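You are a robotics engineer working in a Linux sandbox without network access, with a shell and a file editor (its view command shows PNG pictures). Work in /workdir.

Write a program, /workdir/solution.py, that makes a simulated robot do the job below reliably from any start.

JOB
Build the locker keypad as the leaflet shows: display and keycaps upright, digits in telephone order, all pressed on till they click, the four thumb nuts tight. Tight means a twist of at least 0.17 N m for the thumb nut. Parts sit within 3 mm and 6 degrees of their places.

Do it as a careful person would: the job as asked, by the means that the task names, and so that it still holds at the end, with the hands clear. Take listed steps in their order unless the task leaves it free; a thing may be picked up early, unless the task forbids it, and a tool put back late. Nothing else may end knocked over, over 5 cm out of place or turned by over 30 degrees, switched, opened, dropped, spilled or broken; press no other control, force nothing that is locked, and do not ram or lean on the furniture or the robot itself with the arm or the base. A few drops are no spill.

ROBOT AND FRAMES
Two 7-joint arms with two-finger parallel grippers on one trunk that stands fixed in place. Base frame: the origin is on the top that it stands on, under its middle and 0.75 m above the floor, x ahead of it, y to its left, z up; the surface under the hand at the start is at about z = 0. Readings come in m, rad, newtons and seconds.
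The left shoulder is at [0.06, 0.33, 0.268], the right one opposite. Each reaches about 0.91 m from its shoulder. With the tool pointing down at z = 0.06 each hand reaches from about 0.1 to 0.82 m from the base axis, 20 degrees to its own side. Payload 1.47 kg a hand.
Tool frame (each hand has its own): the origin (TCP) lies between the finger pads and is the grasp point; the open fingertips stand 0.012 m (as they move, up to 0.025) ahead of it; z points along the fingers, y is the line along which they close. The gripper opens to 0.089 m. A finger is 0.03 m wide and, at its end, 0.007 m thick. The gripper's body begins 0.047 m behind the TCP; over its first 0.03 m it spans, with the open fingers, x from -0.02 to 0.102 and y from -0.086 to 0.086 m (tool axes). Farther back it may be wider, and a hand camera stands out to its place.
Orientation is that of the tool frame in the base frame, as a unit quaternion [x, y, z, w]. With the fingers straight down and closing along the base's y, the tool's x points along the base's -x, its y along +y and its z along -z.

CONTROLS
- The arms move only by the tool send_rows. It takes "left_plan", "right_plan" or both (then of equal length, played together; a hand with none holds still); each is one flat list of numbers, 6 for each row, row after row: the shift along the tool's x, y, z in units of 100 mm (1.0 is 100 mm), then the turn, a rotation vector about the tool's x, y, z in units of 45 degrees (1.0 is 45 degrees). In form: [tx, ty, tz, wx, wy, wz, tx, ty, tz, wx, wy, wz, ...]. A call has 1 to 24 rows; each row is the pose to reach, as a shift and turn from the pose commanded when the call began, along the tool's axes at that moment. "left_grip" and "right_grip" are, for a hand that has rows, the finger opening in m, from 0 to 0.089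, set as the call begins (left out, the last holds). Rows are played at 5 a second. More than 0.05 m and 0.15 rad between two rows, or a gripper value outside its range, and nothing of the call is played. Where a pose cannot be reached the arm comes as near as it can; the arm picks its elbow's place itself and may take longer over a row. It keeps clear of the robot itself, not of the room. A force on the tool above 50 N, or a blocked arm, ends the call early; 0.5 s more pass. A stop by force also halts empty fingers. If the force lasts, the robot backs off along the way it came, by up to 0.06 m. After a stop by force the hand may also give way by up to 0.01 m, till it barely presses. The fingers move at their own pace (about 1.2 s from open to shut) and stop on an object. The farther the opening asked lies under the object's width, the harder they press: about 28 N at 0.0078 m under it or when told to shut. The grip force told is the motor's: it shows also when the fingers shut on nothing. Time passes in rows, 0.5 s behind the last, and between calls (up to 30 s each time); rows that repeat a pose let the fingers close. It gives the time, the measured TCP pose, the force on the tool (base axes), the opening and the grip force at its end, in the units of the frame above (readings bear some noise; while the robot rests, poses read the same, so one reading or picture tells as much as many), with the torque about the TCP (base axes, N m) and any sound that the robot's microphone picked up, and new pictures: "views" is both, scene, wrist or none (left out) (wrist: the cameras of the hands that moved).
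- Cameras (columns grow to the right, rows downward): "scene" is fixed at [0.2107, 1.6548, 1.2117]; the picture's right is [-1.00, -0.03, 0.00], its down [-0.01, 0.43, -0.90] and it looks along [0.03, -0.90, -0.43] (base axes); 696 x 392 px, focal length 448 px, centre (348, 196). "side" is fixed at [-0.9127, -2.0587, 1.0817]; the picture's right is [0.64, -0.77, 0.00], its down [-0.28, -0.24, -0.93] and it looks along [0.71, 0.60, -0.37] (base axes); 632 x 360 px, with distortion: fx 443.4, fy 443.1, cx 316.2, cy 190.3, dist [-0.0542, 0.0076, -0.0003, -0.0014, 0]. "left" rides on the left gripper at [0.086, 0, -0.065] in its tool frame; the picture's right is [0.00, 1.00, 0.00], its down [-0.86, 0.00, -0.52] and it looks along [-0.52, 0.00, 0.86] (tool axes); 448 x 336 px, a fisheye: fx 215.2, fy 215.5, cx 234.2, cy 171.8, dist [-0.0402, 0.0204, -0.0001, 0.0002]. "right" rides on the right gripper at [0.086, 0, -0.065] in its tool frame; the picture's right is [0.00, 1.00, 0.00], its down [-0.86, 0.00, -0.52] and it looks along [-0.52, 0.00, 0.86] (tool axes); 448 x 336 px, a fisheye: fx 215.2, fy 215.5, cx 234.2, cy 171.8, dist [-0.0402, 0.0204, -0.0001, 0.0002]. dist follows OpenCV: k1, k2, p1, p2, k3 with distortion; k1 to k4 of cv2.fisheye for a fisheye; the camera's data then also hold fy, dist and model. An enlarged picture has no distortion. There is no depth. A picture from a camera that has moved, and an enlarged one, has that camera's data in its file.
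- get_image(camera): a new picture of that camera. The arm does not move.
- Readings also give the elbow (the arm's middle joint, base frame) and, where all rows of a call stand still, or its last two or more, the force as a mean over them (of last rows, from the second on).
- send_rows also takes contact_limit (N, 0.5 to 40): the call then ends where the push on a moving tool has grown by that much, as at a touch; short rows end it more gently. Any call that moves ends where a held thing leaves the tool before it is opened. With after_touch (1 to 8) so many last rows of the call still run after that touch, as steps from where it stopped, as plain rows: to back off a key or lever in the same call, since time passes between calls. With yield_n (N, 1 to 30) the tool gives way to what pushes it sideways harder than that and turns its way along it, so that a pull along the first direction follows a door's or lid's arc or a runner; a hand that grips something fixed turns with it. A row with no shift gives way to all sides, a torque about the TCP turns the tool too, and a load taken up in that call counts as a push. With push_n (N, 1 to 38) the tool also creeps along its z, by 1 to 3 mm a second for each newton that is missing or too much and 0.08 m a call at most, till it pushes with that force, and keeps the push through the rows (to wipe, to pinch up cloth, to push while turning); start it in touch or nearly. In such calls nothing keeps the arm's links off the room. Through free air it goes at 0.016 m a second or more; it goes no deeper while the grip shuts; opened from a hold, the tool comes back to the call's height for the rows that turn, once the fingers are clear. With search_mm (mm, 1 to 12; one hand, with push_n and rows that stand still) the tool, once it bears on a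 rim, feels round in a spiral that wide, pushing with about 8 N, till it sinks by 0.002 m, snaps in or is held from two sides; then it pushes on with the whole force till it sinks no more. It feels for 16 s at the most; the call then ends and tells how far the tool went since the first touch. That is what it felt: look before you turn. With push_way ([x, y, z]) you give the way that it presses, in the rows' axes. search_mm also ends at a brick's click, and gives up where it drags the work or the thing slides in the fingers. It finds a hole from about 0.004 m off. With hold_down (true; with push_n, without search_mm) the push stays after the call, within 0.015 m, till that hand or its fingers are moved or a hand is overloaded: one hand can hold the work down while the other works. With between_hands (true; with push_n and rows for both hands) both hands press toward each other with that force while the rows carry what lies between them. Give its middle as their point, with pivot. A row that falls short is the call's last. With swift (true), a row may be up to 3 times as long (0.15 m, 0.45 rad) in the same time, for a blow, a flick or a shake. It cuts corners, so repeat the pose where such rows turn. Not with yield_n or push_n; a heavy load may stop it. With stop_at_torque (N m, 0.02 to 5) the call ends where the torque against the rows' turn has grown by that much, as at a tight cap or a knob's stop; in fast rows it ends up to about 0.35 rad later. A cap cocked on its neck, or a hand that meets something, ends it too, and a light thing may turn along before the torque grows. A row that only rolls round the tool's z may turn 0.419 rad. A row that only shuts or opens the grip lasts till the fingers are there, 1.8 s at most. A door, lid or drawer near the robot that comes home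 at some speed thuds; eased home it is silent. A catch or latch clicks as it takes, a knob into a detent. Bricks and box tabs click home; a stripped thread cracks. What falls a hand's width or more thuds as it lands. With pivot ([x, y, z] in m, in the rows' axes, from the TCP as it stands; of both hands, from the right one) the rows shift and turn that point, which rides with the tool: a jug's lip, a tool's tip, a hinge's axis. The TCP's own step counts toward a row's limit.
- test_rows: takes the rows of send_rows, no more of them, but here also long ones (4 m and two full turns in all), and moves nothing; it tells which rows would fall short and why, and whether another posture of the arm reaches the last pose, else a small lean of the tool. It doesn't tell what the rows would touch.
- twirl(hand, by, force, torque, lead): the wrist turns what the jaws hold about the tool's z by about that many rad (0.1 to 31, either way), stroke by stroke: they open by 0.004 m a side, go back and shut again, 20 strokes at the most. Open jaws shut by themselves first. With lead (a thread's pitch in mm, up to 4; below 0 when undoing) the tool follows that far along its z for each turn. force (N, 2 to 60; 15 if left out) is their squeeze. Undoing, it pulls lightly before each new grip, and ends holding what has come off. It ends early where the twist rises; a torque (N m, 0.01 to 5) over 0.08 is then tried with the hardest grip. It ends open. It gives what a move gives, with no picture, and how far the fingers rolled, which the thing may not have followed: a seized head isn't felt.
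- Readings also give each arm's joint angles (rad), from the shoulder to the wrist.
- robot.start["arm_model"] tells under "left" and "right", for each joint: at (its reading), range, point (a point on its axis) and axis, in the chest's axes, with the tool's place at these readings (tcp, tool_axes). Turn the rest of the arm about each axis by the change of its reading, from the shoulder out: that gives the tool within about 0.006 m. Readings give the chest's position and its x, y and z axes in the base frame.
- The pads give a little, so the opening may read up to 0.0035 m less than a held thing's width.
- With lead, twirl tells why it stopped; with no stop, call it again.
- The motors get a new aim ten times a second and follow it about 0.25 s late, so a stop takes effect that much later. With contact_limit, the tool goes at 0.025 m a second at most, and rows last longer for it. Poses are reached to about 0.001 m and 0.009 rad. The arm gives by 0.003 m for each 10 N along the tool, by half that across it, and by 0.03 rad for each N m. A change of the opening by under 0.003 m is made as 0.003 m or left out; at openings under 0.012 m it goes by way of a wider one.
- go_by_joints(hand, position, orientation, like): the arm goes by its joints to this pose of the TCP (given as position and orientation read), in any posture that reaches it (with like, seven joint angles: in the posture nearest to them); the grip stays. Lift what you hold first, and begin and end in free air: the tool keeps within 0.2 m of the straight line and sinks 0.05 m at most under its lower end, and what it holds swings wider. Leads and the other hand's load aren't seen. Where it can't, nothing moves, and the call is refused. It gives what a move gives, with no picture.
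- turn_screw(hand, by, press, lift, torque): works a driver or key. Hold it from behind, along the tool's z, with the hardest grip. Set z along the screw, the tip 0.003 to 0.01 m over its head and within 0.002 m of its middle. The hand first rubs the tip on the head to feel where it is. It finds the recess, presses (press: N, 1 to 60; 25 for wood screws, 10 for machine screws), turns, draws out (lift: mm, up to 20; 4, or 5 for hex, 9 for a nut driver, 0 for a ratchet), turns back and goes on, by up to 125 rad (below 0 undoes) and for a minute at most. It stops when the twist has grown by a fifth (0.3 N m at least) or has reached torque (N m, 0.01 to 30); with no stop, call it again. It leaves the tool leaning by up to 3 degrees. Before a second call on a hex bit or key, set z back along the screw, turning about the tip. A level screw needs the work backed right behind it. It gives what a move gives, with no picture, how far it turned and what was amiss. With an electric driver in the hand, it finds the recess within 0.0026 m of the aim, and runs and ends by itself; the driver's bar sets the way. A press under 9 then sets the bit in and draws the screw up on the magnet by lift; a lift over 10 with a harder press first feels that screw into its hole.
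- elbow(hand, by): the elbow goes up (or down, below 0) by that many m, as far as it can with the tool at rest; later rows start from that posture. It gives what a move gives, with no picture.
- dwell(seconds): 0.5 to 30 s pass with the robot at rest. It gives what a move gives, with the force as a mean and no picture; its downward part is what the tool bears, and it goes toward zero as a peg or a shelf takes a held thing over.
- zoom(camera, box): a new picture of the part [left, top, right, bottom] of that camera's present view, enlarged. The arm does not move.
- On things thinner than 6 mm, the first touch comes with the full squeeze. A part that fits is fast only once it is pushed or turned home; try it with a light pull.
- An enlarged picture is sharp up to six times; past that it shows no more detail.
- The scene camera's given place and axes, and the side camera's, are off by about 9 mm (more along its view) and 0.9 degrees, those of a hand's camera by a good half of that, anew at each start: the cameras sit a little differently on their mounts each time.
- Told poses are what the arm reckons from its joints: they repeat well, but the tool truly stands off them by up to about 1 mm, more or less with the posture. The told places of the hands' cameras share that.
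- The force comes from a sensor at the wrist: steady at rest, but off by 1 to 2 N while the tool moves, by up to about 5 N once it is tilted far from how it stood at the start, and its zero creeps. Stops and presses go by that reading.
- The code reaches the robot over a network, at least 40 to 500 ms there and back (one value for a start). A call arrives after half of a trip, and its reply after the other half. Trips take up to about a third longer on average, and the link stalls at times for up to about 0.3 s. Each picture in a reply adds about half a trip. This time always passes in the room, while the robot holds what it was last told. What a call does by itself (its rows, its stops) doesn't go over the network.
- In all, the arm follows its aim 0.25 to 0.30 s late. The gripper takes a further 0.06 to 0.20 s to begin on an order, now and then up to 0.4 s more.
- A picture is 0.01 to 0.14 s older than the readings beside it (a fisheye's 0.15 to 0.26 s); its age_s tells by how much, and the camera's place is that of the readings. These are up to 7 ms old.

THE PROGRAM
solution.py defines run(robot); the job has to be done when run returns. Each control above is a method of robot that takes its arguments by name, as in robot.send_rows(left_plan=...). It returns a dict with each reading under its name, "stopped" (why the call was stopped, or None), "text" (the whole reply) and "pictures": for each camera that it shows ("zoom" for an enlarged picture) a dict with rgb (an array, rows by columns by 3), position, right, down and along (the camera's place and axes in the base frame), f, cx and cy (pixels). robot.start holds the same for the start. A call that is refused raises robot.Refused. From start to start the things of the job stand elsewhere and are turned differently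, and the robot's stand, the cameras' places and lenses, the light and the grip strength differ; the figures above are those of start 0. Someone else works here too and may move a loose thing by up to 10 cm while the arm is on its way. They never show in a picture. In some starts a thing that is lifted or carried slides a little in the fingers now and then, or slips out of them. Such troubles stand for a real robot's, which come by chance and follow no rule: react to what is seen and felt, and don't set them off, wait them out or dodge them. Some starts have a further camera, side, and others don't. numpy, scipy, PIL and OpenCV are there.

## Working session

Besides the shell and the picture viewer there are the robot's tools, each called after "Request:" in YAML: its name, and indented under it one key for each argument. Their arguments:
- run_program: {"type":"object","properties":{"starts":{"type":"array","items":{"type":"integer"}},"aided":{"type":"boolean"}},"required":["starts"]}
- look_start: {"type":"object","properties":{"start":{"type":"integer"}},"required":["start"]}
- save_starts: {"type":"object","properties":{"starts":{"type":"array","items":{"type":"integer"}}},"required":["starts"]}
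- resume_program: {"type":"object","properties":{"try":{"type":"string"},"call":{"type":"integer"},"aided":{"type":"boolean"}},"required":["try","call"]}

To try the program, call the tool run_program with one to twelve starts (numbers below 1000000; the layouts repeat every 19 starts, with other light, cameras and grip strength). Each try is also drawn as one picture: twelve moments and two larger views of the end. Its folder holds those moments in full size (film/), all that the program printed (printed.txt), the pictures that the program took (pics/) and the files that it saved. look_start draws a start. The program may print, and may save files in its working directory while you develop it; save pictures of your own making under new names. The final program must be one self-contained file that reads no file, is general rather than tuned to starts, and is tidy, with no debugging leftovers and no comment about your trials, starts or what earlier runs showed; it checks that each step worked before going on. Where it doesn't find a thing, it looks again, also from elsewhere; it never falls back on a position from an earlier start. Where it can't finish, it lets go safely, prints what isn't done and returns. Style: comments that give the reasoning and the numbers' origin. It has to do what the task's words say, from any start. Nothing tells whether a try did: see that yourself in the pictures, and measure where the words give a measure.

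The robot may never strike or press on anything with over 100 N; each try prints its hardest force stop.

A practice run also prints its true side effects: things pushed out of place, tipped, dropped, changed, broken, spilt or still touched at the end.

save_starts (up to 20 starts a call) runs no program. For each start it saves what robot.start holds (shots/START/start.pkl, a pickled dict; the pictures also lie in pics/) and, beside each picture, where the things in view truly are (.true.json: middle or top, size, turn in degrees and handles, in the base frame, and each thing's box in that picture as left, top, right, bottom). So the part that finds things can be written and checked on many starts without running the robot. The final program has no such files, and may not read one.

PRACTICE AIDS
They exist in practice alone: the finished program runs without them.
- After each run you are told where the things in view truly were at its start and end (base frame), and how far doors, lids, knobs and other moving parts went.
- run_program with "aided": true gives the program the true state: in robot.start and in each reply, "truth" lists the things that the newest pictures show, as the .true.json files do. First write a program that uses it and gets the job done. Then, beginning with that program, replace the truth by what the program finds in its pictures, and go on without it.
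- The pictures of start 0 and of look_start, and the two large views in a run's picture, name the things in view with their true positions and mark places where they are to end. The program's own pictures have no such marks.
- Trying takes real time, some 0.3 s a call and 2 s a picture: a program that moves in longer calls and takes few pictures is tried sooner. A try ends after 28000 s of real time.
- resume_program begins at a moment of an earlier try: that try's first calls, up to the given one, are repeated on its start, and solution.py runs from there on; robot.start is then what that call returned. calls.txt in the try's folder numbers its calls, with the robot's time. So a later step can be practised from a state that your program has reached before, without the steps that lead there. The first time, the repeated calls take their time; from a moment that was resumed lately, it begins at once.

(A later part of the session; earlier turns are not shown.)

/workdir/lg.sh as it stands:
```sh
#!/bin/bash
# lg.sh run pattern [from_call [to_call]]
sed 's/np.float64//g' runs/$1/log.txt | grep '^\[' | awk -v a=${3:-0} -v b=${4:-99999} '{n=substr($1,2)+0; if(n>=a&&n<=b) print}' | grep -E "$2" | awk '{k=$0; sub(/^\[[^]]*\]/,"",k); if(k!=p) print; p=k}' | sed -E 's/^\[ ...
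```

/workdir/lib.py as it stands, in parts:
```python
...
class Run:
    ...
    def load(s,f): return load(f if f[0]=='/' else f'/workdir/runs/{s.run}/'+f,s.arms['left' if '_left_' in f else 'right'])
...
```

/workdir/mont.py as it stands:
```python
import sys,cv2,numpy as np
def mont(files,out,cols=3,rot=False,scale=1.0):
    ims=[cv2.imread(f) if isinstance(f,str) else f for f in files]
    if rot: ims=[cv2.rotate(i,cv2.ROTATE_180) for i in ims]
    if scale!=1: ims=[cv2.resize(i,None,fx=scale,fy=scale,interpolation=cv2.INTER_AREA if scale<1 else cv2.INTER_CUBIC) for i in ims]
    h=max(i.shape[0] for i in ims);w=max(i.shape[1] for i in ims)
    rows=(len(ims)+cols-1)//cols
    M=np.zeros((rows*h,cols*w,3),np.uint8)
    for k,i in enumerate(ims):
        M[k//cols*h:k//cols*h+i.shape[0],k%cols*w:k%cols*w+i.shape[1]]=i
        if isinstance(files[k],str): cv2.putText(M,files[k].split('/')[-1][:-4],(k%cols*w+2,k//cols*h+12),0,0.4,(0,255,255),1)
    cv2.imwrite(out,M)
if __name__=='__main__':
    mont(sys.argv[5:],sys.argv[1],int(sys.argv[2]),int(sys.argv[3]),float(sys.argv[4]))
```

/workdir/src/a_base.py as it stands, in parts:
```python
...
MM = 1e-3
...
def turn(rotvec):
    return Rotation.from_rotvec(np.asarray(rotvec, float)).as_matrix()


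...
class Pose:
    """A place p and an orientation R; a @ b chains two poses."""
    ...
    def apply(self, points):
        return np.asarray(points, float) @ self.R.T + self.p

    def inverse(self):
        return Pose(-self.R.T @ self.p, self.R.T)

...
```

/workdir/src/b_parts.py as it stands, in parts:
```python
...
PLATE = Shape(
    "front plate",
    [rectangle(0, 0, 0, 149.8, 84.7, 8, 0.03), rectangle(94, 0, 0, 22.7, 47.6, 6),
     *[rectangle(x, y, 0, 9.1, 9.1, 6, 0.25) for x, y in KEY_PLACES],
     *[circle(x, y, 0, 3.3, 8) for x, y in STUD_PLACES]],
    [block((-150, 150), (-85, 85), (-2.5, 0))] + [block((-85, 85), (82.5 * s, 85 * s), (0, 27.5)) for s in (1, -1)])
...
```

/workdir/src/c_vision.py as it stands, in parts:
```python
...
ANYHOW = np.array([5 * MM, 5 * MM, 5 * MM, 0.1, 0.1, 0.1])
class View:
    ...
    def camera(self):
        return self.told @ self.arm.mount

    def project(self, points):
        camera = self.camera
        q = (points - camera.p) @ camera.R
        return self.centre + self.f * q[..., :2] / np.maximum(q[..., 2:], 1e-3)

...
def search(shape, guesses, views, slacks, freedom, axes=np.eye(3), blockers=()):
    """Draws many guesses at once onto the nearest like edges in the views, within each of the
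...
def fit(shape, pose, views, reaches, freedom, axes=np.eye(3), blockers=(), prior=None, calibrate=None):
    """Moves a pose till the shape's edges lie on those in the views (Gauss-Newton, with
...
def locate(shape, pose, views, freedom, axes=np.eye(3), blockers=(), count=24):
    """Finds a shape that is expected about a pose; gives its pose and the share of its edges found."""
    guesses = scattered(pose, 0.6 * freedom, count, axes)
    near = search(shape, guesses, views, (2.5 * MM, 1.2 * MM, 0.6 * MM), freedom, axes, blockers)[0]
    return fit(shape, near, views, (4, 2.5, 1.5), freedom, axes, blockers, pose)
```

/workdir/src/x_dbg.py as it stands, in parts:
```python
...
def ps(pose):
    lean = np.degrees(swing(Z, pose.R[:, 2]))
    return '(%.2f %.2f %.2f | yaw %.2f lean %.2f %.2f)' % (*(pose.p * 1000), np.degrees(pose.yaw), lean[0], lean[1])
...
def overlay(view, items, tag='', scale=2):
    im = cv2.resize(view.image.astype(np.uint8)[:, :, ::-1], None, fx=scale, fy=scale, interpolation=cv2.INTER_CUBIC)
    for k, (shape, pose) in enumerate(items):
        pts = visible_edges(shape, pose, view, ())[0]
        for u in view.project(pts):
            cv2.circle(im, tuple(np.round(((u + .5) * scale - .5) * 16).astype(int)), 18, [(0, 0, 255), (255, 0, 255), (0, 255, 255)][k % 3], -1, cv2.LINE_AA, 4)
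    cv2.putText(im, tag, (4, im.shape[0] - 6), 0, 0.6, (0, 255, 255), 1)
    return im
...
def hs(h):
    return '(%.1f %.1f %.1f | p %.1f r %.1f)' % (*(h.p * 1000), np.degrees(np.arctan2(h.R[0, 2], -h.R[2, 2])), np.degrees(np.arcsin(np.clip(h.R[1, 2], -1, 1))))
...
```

View /workdir/runs/038_start84/film.png

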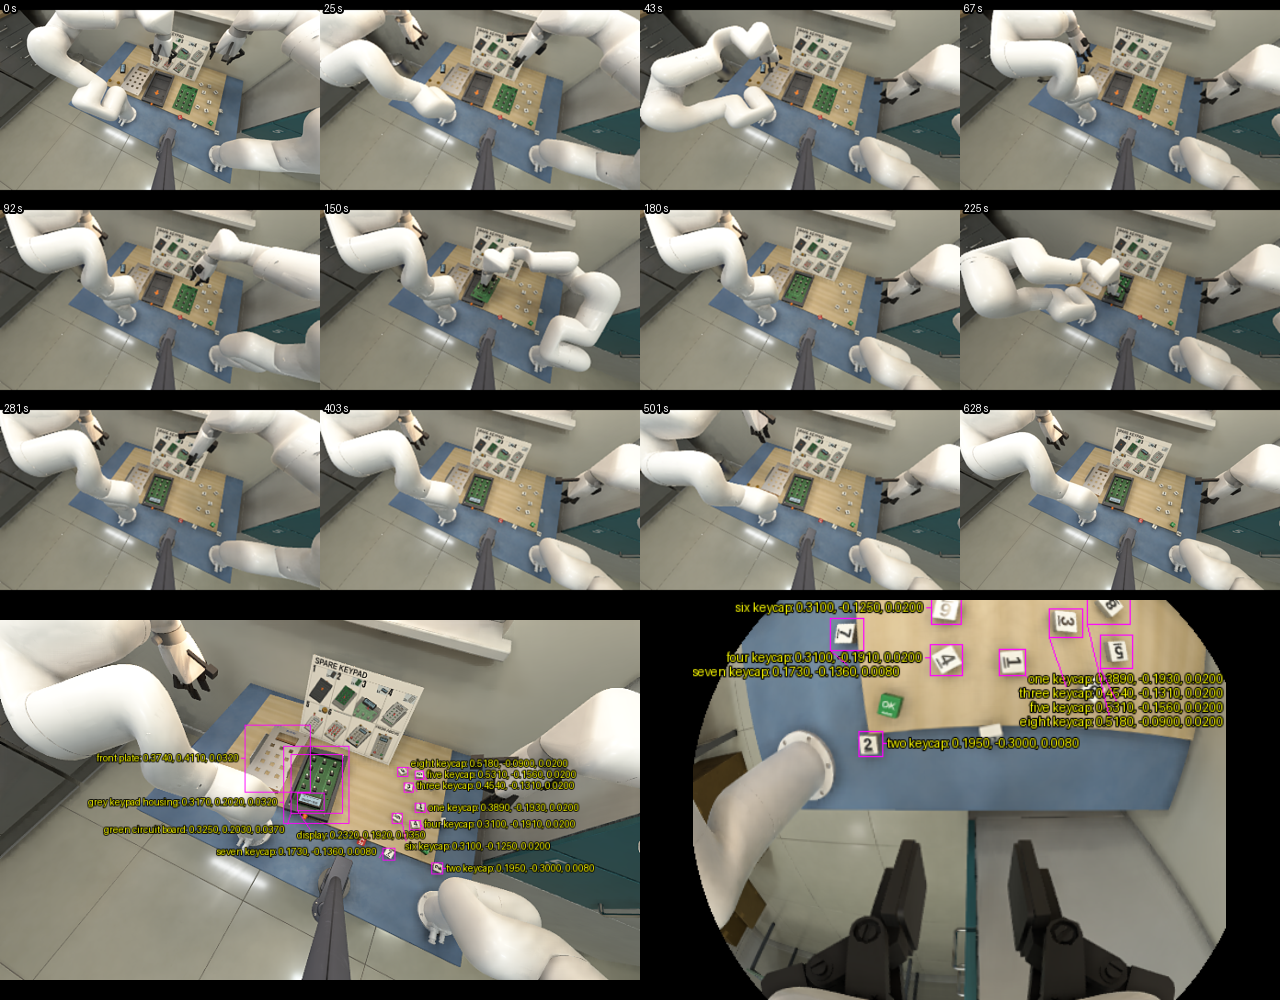

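```bash
cd /workdir && cat > t44.py <<'E'
from lib import *
r='runs/038_start84/'
v=load(glob.glob(r+'v030*')[0]); 
n,p,R=pickle.load(open(r+'p029.pkl','rb')); v0=load(glob.glob(r+'v029*')[0])
hold=v0.tool.inverse()@Pose(p,R)
res=[]
rng=np.random.default_rng(1)
t=time.time()
for k in range(30):
    gs=[]
    for j in range(100):
        c=Pose((0,0,0.012))
        h=Pose(rng.normal(size=3)*[0.012,0.0005,0.008])@c@Pose(R=turn(rng.normal(size=3)*[0.04,0.2,0.01]))@c.inverse()@hold
        gs.append(v.tool@h)
    pose,met=search(PLATE,gs,[v],(4*MM,2*MM,MM),np.array([8*MM,MM,6*MM,0.04,0.1,0.01]),v.tool.R)
    pose,share=fit(PLATE,pose,[v],(4,2.5,1.5),np.array([8*MM,MM,6*MM,0.04,0.1,0.01]),v.tool.R)
    res.append((share,met,pose))
res.sort(key=lambda r:-r[0])
for s,m,p in res[:8]: print(round(s,2),round(m,2),hs(v.tool.inverse()@p))
print(time.time()-t)
cv2.imwrite('m.png',np.hstack([overlay(v0,[(PLATE,v0.tool@hold)],'',1.4),overlay(v,[(PLATE,res[0][2])],'',1.4)]))
print(ps(v.tool))
E
python3 t44.py; grep -n '' runs/038_start84/log.txt | sed -n '/^[0-9]*:\[135 /,/^[0-9]*:\[167 /p' | cut -c1-260 | head -20
```

```text
0.93 0.71 (1.2 82.4 13.6 | p -44.1 r 1.6)
0.41 0.21 (2.9 78.0 50.4 | p -5.4 r 7.3)
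0.38 0.21 (3.3 78.3 49.4 | p -6.0 r 6.2)
0.37 0.19 (0.1 80.7 53.1 | p 6.1 r 5.2)
0.37 0.21 (0.9 78.6 47.1 | p 10.9 r 4.0)
0.34 0.21 (2.2 79.3 40.5 | p 10.3 r 9.5)
0.33 0.19 (8.6 83.1 29.0 | p -12.2 r 3.1)
0.33 0.21 (-10.7 82.1 14.0 | p 10.2 r -1.5)
3.2661654949188232
(392.10 168.70 117.40 | yaw -143.13 lean -167.31 -62.36)
57:[135 245 480] hold (-0.4 83.8 27.3 | p 0.0 r 0.0) -> (-0.0 83.4 28.3 | p 0.3 r 1.1) 0.9
58:[139 253 499]    hold? (-1.4 81.1 30.6 | p -1.3 r 1.7) 0.27
59:[139 253 499] hold (-0.0 83.4 28.3 | p 0.3 r 1.1) -> (-1.4 81.1 30.6 | p -1.3 r 1.7) 0.27
60:[139 253 499] TROUBLE the front plate is not rightly in the fingers 
61:Looking anew, as the front plate is not rightly in the fingers.
62:[144 266 533] set down (369.20 498.57 48.83 | yaw 5.70 lean 178.47 9.00) lean 1 part (369.31 414.60 22.49 | yaw -0.01 lean -0.26 0.21) drop 0
63:[167 292 583] find big keypad (324.20 202.20 11.05 | yaw -173.05 lean -0.00 0.01) 0.69
```

View /workdir/m.png

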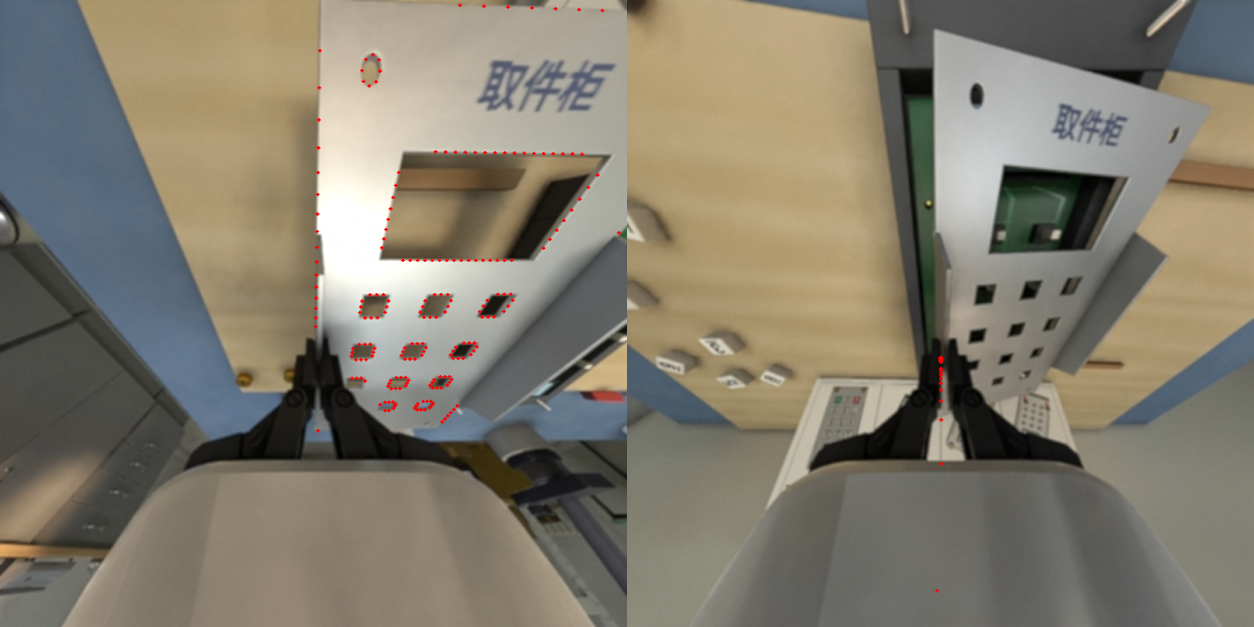

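```bash
cd /workdir && cat > t45.py <<'E'
from lib import *
r='runs/038_start84/'
v=load(glob.glob(r+'v030*')[0]); 
px=(np.array([(935,30),(1212,107),(977,95),(1175,134),(1004,167),(1128,177),(1103,254),(991,253)],float)-[627,0]+.5)/1.4-.5
P=np.array([(149.8,84.7,0),(149.8,-84.7,0),(137,66,0),(137,-66,0),(116.7,47.6,0),(116.7,-47.6,0),(71.3,-47.6,0),(71.3,47.6,0)])*MM
K=np.array([[v.f,0,v.centre[0]],[0,v.f,v.centre[1]],[0,0,1]])
ok,rv,tv=cv2.solvePnP(P,px,K,None,flags=cv2.SOLVEPNP_SQPNP)
pose=v.camera@Pose(tv.ravel(),turn(rv.ravel()))
pose,share=fit(PLATE,pose,[v],(4,2.5,1.5),ANYHOW)
print(hs(v.tool.inverse()@pose),share,ps(pose)); h=v.tool.inverse()@pose; print(h.R, h.apply(np.array([0,83.75,3])*MM)*1000, h.inverse().apply([0,0,0.02])*1000)
print(pose.apply(P[:2])*1000)
E
python3 t45.py; grep -h 'hold (' runs/03[3-8]_*/log.txt | grep -E '\-> \([-0-9.]+ -?8[0-9]\.' | awk '{print $(NF-8),$(NF-7),$(NF-6),$(NF-3),$(NF-1),$NF}' | sort -k4 -n | awk 'NR<6||NR>95' | head -30; grep -h 'hold (' runs/03[3-8]_*/log.txt | grep -cE '\-> \([-0-9.]+ -?8[0-9]\.'
```

```text
(1.4 76.9 47.0 | p 4.2 r 12.0) 0.4418604651162791 (384.89 246.37 72.26 | yaw -176.53 lean -10.38 -4.48)
[[ 1.    0.02  0.07]
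 [ 0.   -0.98  0.21]
 [ 0.07 -0.21 -0.98]] [ 3.05 -4.41 26.67] [-3.53 80.77 10.21]
[[240.28 153.27  77.9 ]
 [231.24 319.52  46.67]]
(-1.4 81.1 30.6 -1.3 1.7) 0.27
(-0.3 -83.0 29.4 -0.6 -1.1) 0.95
(-0.3 82.8 29.0 -0.6 1.2) 0.96
(-0.5 83.4 28.6 -0.6 0.9) 0.96
(0.4 83.1 28.7 -0.4 1.2) 0.99
76
```

```bash
cd /workdir && cat >> t45.py <<'E'
pose=v.camera@Pose(tv.ravel(),turn(rv.ravel()))
print('pnp',hs(v.tool.inverse()@pose),(v.project(pose.apply(P))-px).round(1).T)
n,rvs,tvs,errs=cv2.solvePnPGeneric(P,px,K,None,flags=cv2.SOLVEPNP_IPPE)
for a,b,e in zip(rvs,tvs,errs):
    pose=v.camera@Pose(b.ravel(),turn(a.ravel())); print(hs(v.tool.inverse()@pose),e)
pose=v.camera@Pose(tvs[0].ravel(),turn(rvs[0].ravel()))
pose,share=locate(PLATE,pose,[v],ANYHOW,count=200)
print(hs(v.tool.inverse()@pose),share,ps(pose))
cv2.imwrite('m.png',overlay(v,[(PLATE,pose)],'',2))
E
python3 t45.py | tail -7; grep -E '^(13[4-9]|14[0-7]) ' runs/038_start84/printed.txt | head; grep -v '^\[' runs/038_start84/log.txt | sed -n 1,12p | cut -c1-220
```

```text
[[240.28 153.27  77.9 ]
 [231.24 319.52  46.67]]
pnp (-0.3 78.4 45.7 | p 4.3 r 12.9) [[-1.8 -0.8 -0.9  0.   0.3  4.3 -2.   0.2]
 [ 1.5  1.   0.4  0.8 -3.  -0.4 -1.6  1.9]]
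(-0.6 78.9 40.8 | p 5.8 r 14.2) [2.45]
(11.5 71.7 83.3 | p -82.0 r -68.9) [606.17]
(1.6 76.9 46.3 | p 4.5 r 12.0) 0.44015444015444016 (384.75 246.42 72.97 | yaw -176.53 lean -10.30 -4.78)
Looking anew, as the front plate is not rightly in the fingers.
Looking anew, as the front plate is not where it was.
Looking anew, as the front plate is not where it was.
Looking anew, as the front plate is not where it was.
Looking anew, as the front plate is not where it was.
Looking anew, as the front plate is not where it was.
Looking anew, as the front plate is not where it was.
```

View /workdir/m.png

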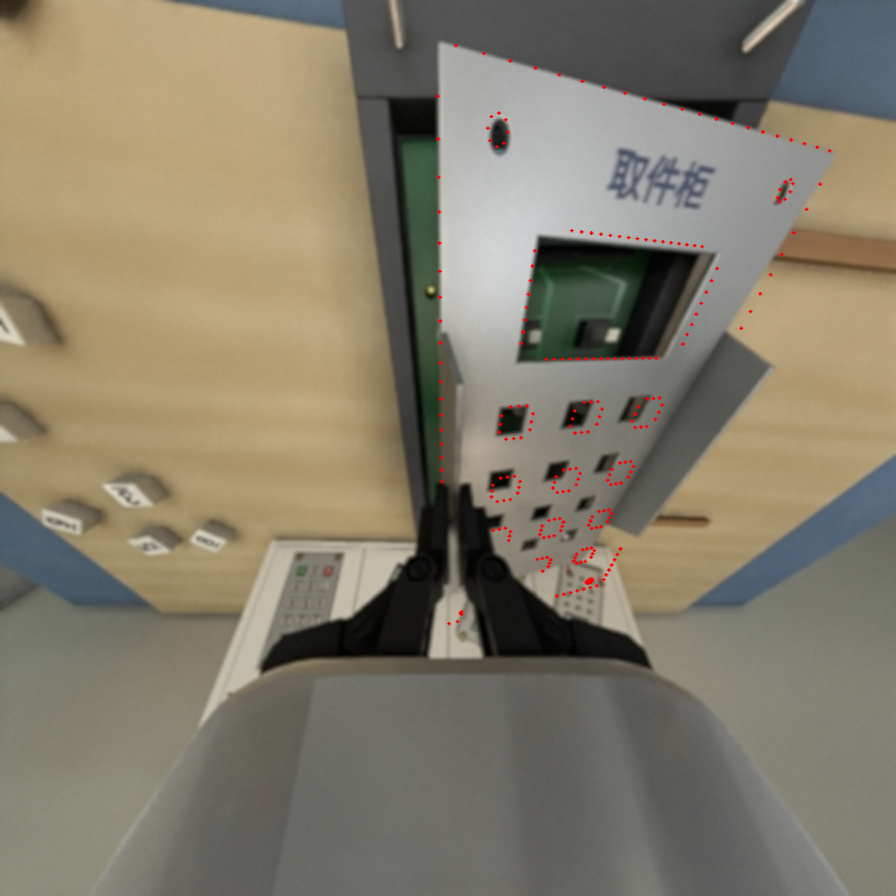

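```bash
cd /workdir && W=170 ./lg.sh 038_start76 'TROUBLE|HEARD|AGAIN|DOUBT' ; echo; W=170 ./lg.sh 038_start81 'TROUBLE|HEARD|AGAIN|DOUBT|DROP|rummage|=====|survey' 300 | head -70
```

```text
[181] AGAIN
[718] TROUBLE the keypad is not where it was 
[1028] TROUBLE the keycap could not be gripped so that it fits 
[1241] HEARD pop
[1368] TROUBLE the keycap could not be gripped so that it fits 

[317] AGAIN
[346] TROUBLE the thumb nut would not go home 
[381] rummage (201.75 -0.41 50.22 | yaw -0.40 lean -0.05 83.35) 0.7549255335519366
[387] survey (200.64 80.12 12.00 | yaw 0.02 lean 0.01 -0.00) [('k', [227.0, -282.0]), ('k', [169.0, -222.0]), ('k', [309.0, -384.0]), ('k', [197.0, -336.0]), ('k', [559.0
[387] ===== thumb nut left (412.27 231.84 16.00 | yaw 5.30 lean 0.00 0.00)
[411] AGAIN
[435] TROUBLE the thumb nut would not go home 
[469] rummage (205.18 -0.80 18.51 | yaw -0.12 lean -0.30 83.50) 0.7234454127735314
[475] survey (200.64 80.12 12.00 | yaw 0.02 lean 0.01 -0.00) [('k', [197.0, -336.0]), ('k', [309.0, -384.0]), ('k', [227.0, -282.0]), ('k', [559.0, -356.0]), ('k', [178.0
[475] ===== thumb nut left (170.71 428.21 16.00 | yaw 3.78 lean 0.00 0.00)
[522] AGAIN
[575] ===== thumb nut left (169.83 499.92 16.00 | yaw -15.38 lean 0.00 0.00)
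[640] ===== thumb nut left (411.69 229.14 16.00 | yaw 15.61 lean 0.00 0.00)
[684] ===== thumb nut right (205.18 -0.80 18.51 | yaw -0.12 lean -0.30 83.50)
[696] TROUBLE the thumb nut is not where it was 
[722] rummage (204.53 -0.44 25.84 | yaw 0.23 lean -0.64 83.41) 0.7503129842157228
[728] survey (200.64 80.12 12.00 | yaw 0.02 lean 0.01 -0.00) [('k', [169.0, -220.0]), ('k', [559.0, -354.0]), ('k', [309.0, -384.0]), ('k', [226.0, -282.0]), ('k', [197.0
[728] ===== thumb nut left (204.53 -0.44 25.84 | yaw 0.23 lean -0.64 83.41)
[737] TROUBLE the thumb nut is not where it was 
[765] rummage (201.83 -1.48 48.76 | yaw 0.04 lean -0.79 83.74) 0.6980303339722116
[771] survey (200.64 80.12 12.00 | yaw 0.02 lean 0.01 -0.00) [('k', [169.0, -221.0]), ('k', [309.0, -384.0]), ('k', [559.0, -356.0]), ('k', [226.0, -282.0]), ('k', [197.0
[771] ===== thumb nut right (201.83 -1.48 48.76 | yaw 0.04 lean -0.79 83.74)
[783] TROUBLE the thumb nut is not where it was 
[808] rummage (204.41 -2.29 26.27 | yaw -0.07 lean -0.42 83.84) 0.7485106512918307
[814] survey (200.64 80.12 12.00 | yaw 0.02 lean 0.01 -0.00) [('k', [197.0, -336.0]), ('k', [309.0, -384.0]), ('k', [489.0, -329.0]), ('k', [227.0, -282.0]), ('k', [559.0
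[814] ===== thumb nut right (204.41 -2.29 26.27 | yaw -0.07 lean -0.42 83.84)
[826] TROUBLE the thumb nut is not where it was 
[851] rummage (201.84 -2.34 48.13 | yaw 0.41 lean -1.30 83.35) 0.7026956269692657
[857] survey (200.64 80.12 12.00 | yaw 0.02 lean 0.01 -0.00) [('k', [169.0, -220.0]), ('k', [227.0, -282.0]), ('k', [559.0, -354.0]), ('k', [197.0, -336.0]), ('k', [310.0
[857] ===== thumb nut left (201.84 -2.34 48.13 | yaw 0.41 lean -1.30 83.35)
[866] TROUBLE the thumb nut is not where it was 
[893] rummage (201.74 -3.21 48.23 | yaw 0.18 lean -1.08 83.69) 0.7035485815923431
[899] survey (200.64 80.12 12.00 | yaw 0.02 lean 0.01 -0.00) [('k', [197.0, -336.0]), ('k', [169.0, -220.0]), ('k', [559.0, -355.0]), ('k', [310.0, -384.0]), ('k', [227.0
[899] ===== thumb nut right (201.74 -3.21 48.23 | yaw 0.18 lean -1.08 83.69)
[911] TROUBLE the thumb nut is not where it was 
[936] rummage (213.65 6.99 45.27 | yaw -176.80 lean 0.58 -96.30) 0.582080174297453
[942] rummage (450.58 138.18 50.33 | yaw 14.19 lean 6.02 -1.83) 0.6171338175449294
[942] survey (200.64 80.12 12.00 | yaw 0.02 lean 0.01 -0.00) [('k', [309.0, -384.0]), ('k', [490.0, -329.0]), ('k', [197.0, -338.0]), ('k', [559.0, -356.0]), ('k', [227.0
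[942] ===== thumb nut left (450.58 138.18 50.33 | yaw 14.19 lean 6.02 -1.83)
[988] ===== keycap right (366.56 -257.44 16.00 | yaw 62.20 lean 0.00 0.00)
[1017] ===== keycap right (396.23 -335.26 20.05 | yaw 34.27 lean -0.69 -2.08)
[1045] ===== keycap right (309.10 -384.34 16.00 | yaw -85.39 lean 0.00 0.00)
[1091] ===== keycap right (470.67 -278.35 17.51 | yaw 86.16 lean 6.57 -2.46)
[1107] DROP c (374.79 103.64 100.94 | yaw -0.32 lean -0.21 0.29)
[1109] TROUBLE dropped on purpose 
[1140] rummage (336.04 99.98 47.81 | yaw -143.23 lean -1.99 -3.01) 0.6853706914046815
[1146] survey (200.64 80.12 12.00 | yaw 0.02 lean 0.01 -0.00) [('k', [169.0, -220.0]), ('k', [559.0, -356.0]), ('k', [197.0, -336.0]), ('k', [226.0, -282.0]), ('k', [489.
[1146] ===== keycap left (336.04 99.98 47.81 | yaw -143.23 lean -1.99 -3.01)
[1165] TROUBLE the keypad is not where it was 
[1195] survey (200.64 80.12 12.00 | yaw 0.02 lean 0.01 -0.00) [('k', [197.0, -336.0]), ('k', [227.0, -282.0]), ('k', [169.0, -220.0]), ('k', [560.0, -355.0]), ('k', [178.
[1195] ===== keycap right (244.47 -212.33 16.00 | yaw 127.43 lean 0.00 0.00)
[1217] TROUBLE the keypad is not where it was 
[1244] survey (200.64 80.12 12.00 | yaw 0.02 lean 0.01 -0.00) [('k', [197.0, -336.0]), ('k', [227.0, -282.0]), ('k', [490.0, -329.0]), ('k', [559.0, -356.0]), ('k', [178.
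[1244] ===== keycap right (370.69 -91.84 16.00 | yaw 0.50 lean 0.00 0.00)
[1266] TROUBLE the keypad is not where it was 
[1292] survey (200.64 80.12 12.00 | yaw 0.02 lean 0.01 -0.00) [('k', [169.0, -218.0]), ('k', [559.0, -354.0]), ('k', [227.0, -282.0]), ('k', [197.0, -336.0]), ('k', [371.
[1292] ===== keycap left (412.46 252.26 16.00 | yaw -1.10 lean 0.00 0.00)
[1311] TROUBLE the keypad is not where it was 
[1340] survey (200.64 80.12 12.00 | yaw 0.02 lean 0.01 -0.00) [('k', [197.0, -336.0]), ('k', [559.0, -355.0]), ('k', [225.0, -282.0]), ('k', [169.0, -220.0]), ('k', [490.
[1340] ===== keycap right (490.10 -327.81 16.00 | yaw -82.63 lean 0.00 0.00)
[1362] TROUBLE the keypad is not where it was 
[1395] rummage (309.21 35.95 49.91 | yaw -0.12 lean -1.00 -1.66) 0.7104035908178666
[1401] survey (200.64 80.12 12.00 | yaw 0.02 lean 0.01 -0.00) [('k', [197.0, -336.0]), ('k', [227.0, -282.0]), ('k', [559.0, -356.0]), ('k', [169.0, -220.0]), ('k', [433.
[1401] ===== keycap left (309.21 35.95 49.91 | yaw -0.12 lean -1.00 -1.66)
[1414] HEARD pop
[1546] TROUBLE the keycap could not be gripped so that it fits 
```

```bash
cd /workdir && cat expdrop.py; cat exp.py; cat src/x_data.py
```

```text
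import os
PLANS = {81: "nc", 86: "nc", 89: "nc", 94: "pc"}
class Dropper(Job):
    def aim(self, arm):
        part = arm.held
        key = {BOARD: 'b', PLATE: 'p', NUT: 'n', CAP: 'c', DISPLAY: 'D' if 'D' in self.plan else 'd'}[part.shape]
        if key in self.plan and (key != 'c' or sum(p.shape is CAP for p in self.fitted) >= 3):
            self.plan = self.plan.replace(key, '')
            rng = np.random.default_rng(self.seed + ord(key))
            tool, seat = self.on_seat(part, arm.hold), self.seat(part).p
            if key in 'bp': to = seat + unit((part.pose.p - seat) * [1, 1, 0]) * rng.uniform(0.02, 0.12)
            elif key == 'D': to = [p for p in self.loose if p.shape is PLATE][0].pose.apply((rng.uniform(-.12, .12), rng.uniform(-.085, .085), 0))
            else: to = self.fitted[0].pose.apply((rng.uniform(-.12, .12), rng.uniform(-.075, .075), 0))
            self.reach(arm, [Aim(tool.shifted((to - seat) * [1, 1, 0] + h * Z)) for h in (0.05, 0.07)], 'drop')
            log('DROP', key, ps(arm.pose @ arm.hold))
            arm.grip(arm.opening + 0.012); arm.play([arm.pose] * 3)
            if key == 'p': arm.move(arm.pose.shifted(0.04 * Z))
            raise Trouble('dropped on purpose')
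        Job.aim(self, arm)
def run(robot):
    import sys; sys.stdout = open('log.txt', 'w', buffering=1)
    robot = Spy(robot)
    job = _job[0] = Dropper(robot)
    job.seed = int(os.getcwd().split('start')[-1]); job.plan = PLANS.get(job.seed, "")
    try: job.build(); job.stand_clear()
    except Exception:
        import traceback; traceback.print_exc(file=sys.stdout)
    log('END', len(job.fitted), _time.process_time())
    print('END', [(s.name, n) for s, n in job.to_do()], job.left.readings['t'], file=sys.__stdout__)


RESUME = None
def run(robot):
    import sys; sys.stdout = open('log.txt', 'w', buffering=1)
    robot = Spy(robot)
    d = None
    if RESUME and robot.start['t'] > 1:
        d = _pickle.load(open('/workdir/runs/' + RESUME, 'rb'))
        robot.start['arm_model'] = d['model']; robot.start['pictures'] = dict(zip(('left', 'right'), d['lens'])); robot.count = d['count']
    job = _job[0] = Job(robot)
    if d: restore(job, d)
    try: job.build(); job.stand_clear()
    except Exception:
        import traceback; traceback.print_exc(file=sys.stdout)
    log('END', len(job.fitted), _time.process_time())
    print('END', [(s.name, n) for s, n in job.to_do()], job.left.readings['t'], file=sys.__stdout__)


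class Spy:
    """dev only: counts the calls"""
    def __init__(self, robot):
        self.r = robot; self.start = dict(robot.start); self.Refused = robot.Refused; self.count = 0
    def __getattr__(self, k):
        f = getattr(self.r, k)
        def g(**a):
            self.count += 1
            r = f(**a)
            if r.get('heard') and 'snap' not in str(r['heard']): log('HEARD', r['heard'])
            if k == 'test_rows' and 'short' in r['text']: log('   test:', r['text'][:160].replace('\n', ' '))
            if k == 'elbow': log('   elbow')
            return r
        return g
```

```bash
cd /workdir && W=190 ./lg.sh 038_start81 'TROUBLE|HEARD|AGAIN|DOUBT|DROP|=====|rel|hold|keypad|beside|stud|set down|gripped|turned' 255 475 | grep -v 'find big'
```

```text
[256] stud (137, 66) left [ -3.22 136.78]
[258] grip (186.89 254.63 31.83 | yaw -1.35 lean -3.52 -149.02) lean 31 hold (0.0 0.0 23.6 | p 120.0 r 0.0) 0.0399 strain 0
[262] gripped 0.0247 [-0.27 -0.    0.11]
[264] hold (-0.3 0.0 23.7 | p 120.0 r 0.0) -> (0.0 0.2 23.9 | p 120.9 r 0.6) 1.0
[266] set down (430.76 482.13 44.26 | yaw 90.00 lean 150.00 -0.00) lean 30 part (430.54 470.18 23.57 | yaw -90.62 lean 90.89 -0.96) drop 0
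[276] stud (137, 66) left [ -3.22 136.78]
[278] grip (430.40 456.77 44.78 | yaw 89.47 lean -160.87 1.49) lean 19 hold (-6.0 0.0 23.6 | p 70.0 r 0.0) 0.0399 strain 0
[282] gripped 0.0247 [-0.09  0.08  0.08]
[284] hold (-6.1 0.0 23.7 | p 70.0 r 0.0) -> (-6.2 -0.0 24.4 | p 71.0 r 0.1) 0.93
[286] set down (420.77 487.04 37.93 | yaw 120.00 lean 99.59 57.50) lean 65 part (430.54 470.18 21.97 | yaw -60.00 lean 5.21 2.92) drop 0
[296] stud (137, 66) left [ -3.22 136.78]
[298] grip (430.10 471.20 41.71 | yaw 123.69 lean 0.00 -0.00) lean 0 hold (0.0 0.0 20.6 | p 0.0 r 0.0) 0.0399 strain 0
[302] gripped 0.0247 [-0.2  -0.23  0.02]
[304] hold (-0.2 0.0 20.6 | p 0.0 r 0.0) -> (0.5 0.0 20.0 | p -0.2 r -0.2) 0.97
[307] hold (0.5 0.0 20.0 | p -0.2 r -0.2) -> (0.3 -0.0 19.9 | p -0.0 r -0.2) 1.0
[309] keypad (358.41 77.95 11.91 | yaw -0.10 lean 0.00 -0.01) 0.97
[314]    rel (0.85 -0.14 19.91 | yaw 0.12 lean -0.24 0.21) [-5.5, 5.0, 26.1] 0
[315]    rel (0.72 -0.10 20.12 | yaw 0.05 lean -0.25 0.32) [0.4, 0.1, 0.7] 0
[317] hold (0.3 -0.0 19.9 | p -0.0 r -0.2) -> (0.3 0.1 19.9 | p -3.9 r -0.4) 1.0
[317]    rel (-4.86 2.09 19.83 | yaw -0.29 lean -2.35 3.89) [0.4, 1.0, 6.0] 0
[317] AGAIN
[321] hold (0.3 0.1 19.9 | p -3.9 r -0.4) -> (0.5 0.3 19.6 | p -4.1 r -0.4) 1.0
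[323] keypad (358.24 78.28 11.95 | yaw -0.12 lean 0.00 -0.01) 0.97
[328]    rel (0.47 -1.96 21.55 | yaw -0.05 lean -0.28 -0.03) [-6.3, 1.0, 32.1] 0
[329]    rel (1.24 -2.89 21.34 | yaw 0.01 lean -0.52 0.05) [0.8, -0.5, -0.3] 0
[331] hold (0.5 0.3 19.6 | p -4.1 r -0.4) -> (0.5 0.2 19.7 | p -4.2 r -0.6) 1.0
[331]    rel (2.08 -3.28 21.60 | yaw 1.19 lean -0.59 0.44) [0.1, -1.9, 7.7] 0
[331] AGAIN
[335] hold (0.5 0.2 19.7 | p -4.2 r -0.6) -> (0.6 -0.1 19.7 | p -4.3 r -0.8) 0.97
[337] keypad (358.48 78.25 11.87 | yaw -0.13 lean -0.00 -0.01) 0.96
[342]    rel (0.41 -1.28 21.10 | yaw -0.14 lean -0.35 0.22) [-3.5, -1.2, 27.9] 0
[343]    rel (0.40 -1.83 21.40 | yaw -0.14 lean -0.24 0.35) [0.8, -0.3, 1.0] 0
[345] hold (0.6 -0.1 19.7 | p -4.3 r -0.8) -> (0.7 -0.3 19.4 | p -3.6 r -1.0) 1.0
[345]    rel (-0.62 -0.77 21.73 | yaw 1.68 lean 0.11 0.02) [2.1, 0.2, 6.3] 0
[345] AGAIN
[346] TROUBLE the thumb nut would not go home 
[350] set down (410.64 230.93 41.28 | yaw 0.00 lean -0.00 0.00) lean 0 part (410.60 230.17 21.91 | yaw 19.96 lean -2.59 2.70) drop 0
[387] ===== thumb nut left (412.27 231.84 16.00 | yaw 5.30 lean 0.00 0.00)
[393] stud (137, 66) left [ -3.19 136.81]
[395] grip (410.77 231.12 41.95 | yaw 108.43 lean 0.00 -0.00) lean 0 hold (0.0 0.0 20.6 | p 0.0 r 0.0) 0.0395 strain 0
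[399] gripped 0.0247 [0.27 0.18 0.23]
[401] hold (0.3 0.0 20.9 | p 0.0 r 0.0) -> (0.3 0.3 21.1 | p -0.9 r 0.4) 1.0
[404] hold (0.3 0.3 21.1 | p -0.9 r 0.4) -> (0.6 0.1 20.9 | p -0.9 r 0.6) 1.0
[406] keypad (358.56 78.14 11.95 | yaw -0.11 lean 0.00 -0.01) 0.98
[408]    rel (0.00 -0.29 18.96 | yaw 0.10 lean 0.03 0.19) [-0.3, 0.2, 4.3] 0
[409]    rel (0.27 -0.74 19.15 | yaw 0.10 lean 0.04 0.08) [0.1, -0.4, -0.4] 0
[411] hold (0.6 0.1 20.9 | p -0.9 r 0.6) -> (0.6 -0.2 21.1 | p -0.8 r 0.7) 1.0
[411]    rel (-0.35 0.31 19.03 | yaw 0.35 lean -0.01 -0.09) [0.6, -2.3, 7.1] 0
[411] AGAIN
[415] hold (0.6 -0.2 21.1 | p -0.8 r 0.7) -> (0.5 -0.1 20.5 | p -0.9 r 0.8) 1.0
[417] keypad (358.53 78.20 11.97 | yaw -0.12 lean 0.00 -0.01) 0.98
[419]    rel (0.52 -0.04 19.36 | yaw -0.22 lean -0.23 -0.03) [0.0, -0.1, 4.0] 0
[420]    rel (0.55 -0.22 19.46 | yaw -0.22 lean -0.10 -0.13) [0.0, -0.7, -0.2] 0
[422] hold (0.5 -0.1 20.5 | p -0.9 r 0.8) -> (0.6 0.1 20.9 | p -0.9 r 0.8) 0.97
[422]    rel (0.70 -1.58 19.40 | yaw 0.10 lean -0.55 0.41) [-0.4, -2.4, 6.8] 0
[422] AGAIN
[426] hold (0.6 0.1 20.9 | p -0.9 r 0.8) -> (0.5 0.0 20.7 | p -0.9 r 0.9) 1.0
[428] keypad (358.60 78.27 11.90 | yaw -0.13 lean 0.00 -0.01) 0.99
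[431]    rel (0.04 0.04 18.98 | yaw -0.06 lean 0.26 0.05) [-1.1, 0.2, 5.8] 0
[432]    rel (0.48 -0.23 19.08 | yaw 0.03 lean 0.39 -0.05) [0.1, -0.6, -0.8] 0
[434] hold (0.5 0.0 20.7 | p -0.9 r 0.9) -> (0.3 -0.1 21.0 | p -0.8 r 0.7) 1.0
[434]    rel (3.86 -0.11 19.38 | yaw -1.14 lean 0.23 -0.04) [0.4, -0.6, 6.8] 0
[434] AGAIN
[435] TROUBLE the thumb nut would not go home 
[439] set down (410.65 230.52 42.63 | yaw 0.00 lean -0.00 0.00) lean 0 part (410.60 230.17 21.60 | yaw 20.01 lean -1.05 -0.22) drop 0
[475] ===== thumb nut left (170.71 428.21 16.00 | yaw 3.78 lean 0.00 0.00)
```

```bash
cd /workdir && W=190 ./lg.sh 038_start81 'TROUBLE|HEARD|AGAIN|DOUBT|DROP|=====|rel|rummage|beside|stud|set down|gripped|turned' 150 255; W=190 ./lg.sh 038_start81 'TROUBLE|HEARD|AGAIN|DOUBT|DROP|=====|rel|rummage|beside|stud|set down|turned' 475 690;  python3 mont.py m.png 4 0 0.7 $(ls runs/038_start81/o*.jpg | grep -E 'keypad' | sed -n 7,14p)
```

```text
[153] ===== thumb nut left (324.82 493.73 16.00 | yaw -3.19 lean 0.00 0.00)
[159] stud (137, 66) left [ -3.1 136.9]
[165] gripped 0.0247 [-0.09 -0.19  0.13]
[170] DROP n (472.23 122.66 99.78 | yaw 126.90 lean -0.02 0.33)
[172] TROUBLE dropped on purpose 
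[203] rummage (204.15 1.70 26.42 | yaw 0.09 lean -0.38 83.21) 0.7440873693628257
[209] ===== thumb nut left (204.15 1.70 26.42 | yaw 0.09 lean -0.38 83.21)
[218] TROUBLE the thumb nut is not where it was 
[244] rummage (204.22 -1.86 26.21 | yaw 0.35 lean -0.79 83.31) 0.7812754221290281
[250] ===== thumb nut left (175.31 255.07 16.00 | yaw -15.40 lean 0.00 0.00)
[475] rummage (205.18 -0.80 18.51 | yaw -0.12 lean -0.30 83.50) 0.7234454127735314
[475] ===== thumb nut left (170.71 428.21 16.00 | yaw 3.78 lean 0.00 0.00)
[482] stud (137, 66) left [ -3.22 136.78]
[492] set down (436.41 466.52 44.76 | yaw 150.00 lean -80.00 -138.56) lean 20 part (430.54 470.18 21.55 | yaw -50.00 lean 0.17 0.37) drop 0
[502] stud (137, 66) left [ -3.22 136.78]
[519]    rel (0.37 0.24 19.19 | yaw -0.19 lean -0.30 -0.05) [-1.0, 1.6, 17.2] 0
[520]    rel (1.19 1.75 19.49 | yaw -0.19 lean -0.12 -0.23) [0.5, -0.3, -0.1] 0
[522]    rel (3.38 4.70 19.17 | yaw -0.86 lean -0.08 -0.44) [1.5, -1.0, 6.6] 0
[522] AGAIN
[533]    rel (0.08 1.74 19.86 | yaw 0.22 lean 0.08 -0.21) [0.7, 4.3, 22.5] 0
[534]    rel (1.07 3.82 19.66 | yaw 0.22 lean 0.26 -0.39) [0.4, -0.3, -1.3] 0
[536]    rel (-0.94 -0.25 5.54 | yaw 0.22 lean 0.54 -0.27) [1.4, -1.1, -0.5] 0
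[538]    beside? [-0.08  0.14  5.54]
[574] turned 38.18229882528977
[575] ===== thumb nut left (169.83 499.92 16.00 | yaw -15.38 lean 0.00 0.00)
[581] stud (137, -66) left [-16.06 133.94]
[599]    rel (0.22 0.28 16.55 | yaw 0.01 lean -0.02 0.03) [0.7, -0.4, -1.5] 0
[600]    rel (-0.17 0.42 9.86 | yaw 0.02 lean -0.06 0.18) [0.6, 0.2, -0.6] 0
[602]    rel (-0.51 -0.48 4.76 | yaw -1.78 lean -0.24 -0.11) [3.5, -5.9, -0.6] 0
[604]    beside? [0.17 0.81 4.76]
[639] turned 38.37382614590033
[640] ===== thumb nut left (411.69 229.14 16.00 | yaw 15.61 lean 0.00 0.00)
[646] stud (-137, 66) left [-28.91 291.09]
[664]    rel (-0.69 0.55 15.89 | yaw 0.14 lean 0.25 -0.21) [0.7, -0.1, -1.6] 0
[665]    rel (0.23 0.02 5.69 | yaw 0.14 lean 0.25 -0.21) [1.7, -1.2, -3.9] 0
[683] turned 38.2327062572627
[684] ===== thumb nut right (205.18 -0.80 18.51 | yaw -0.12 lean -0.30 83.50)
```

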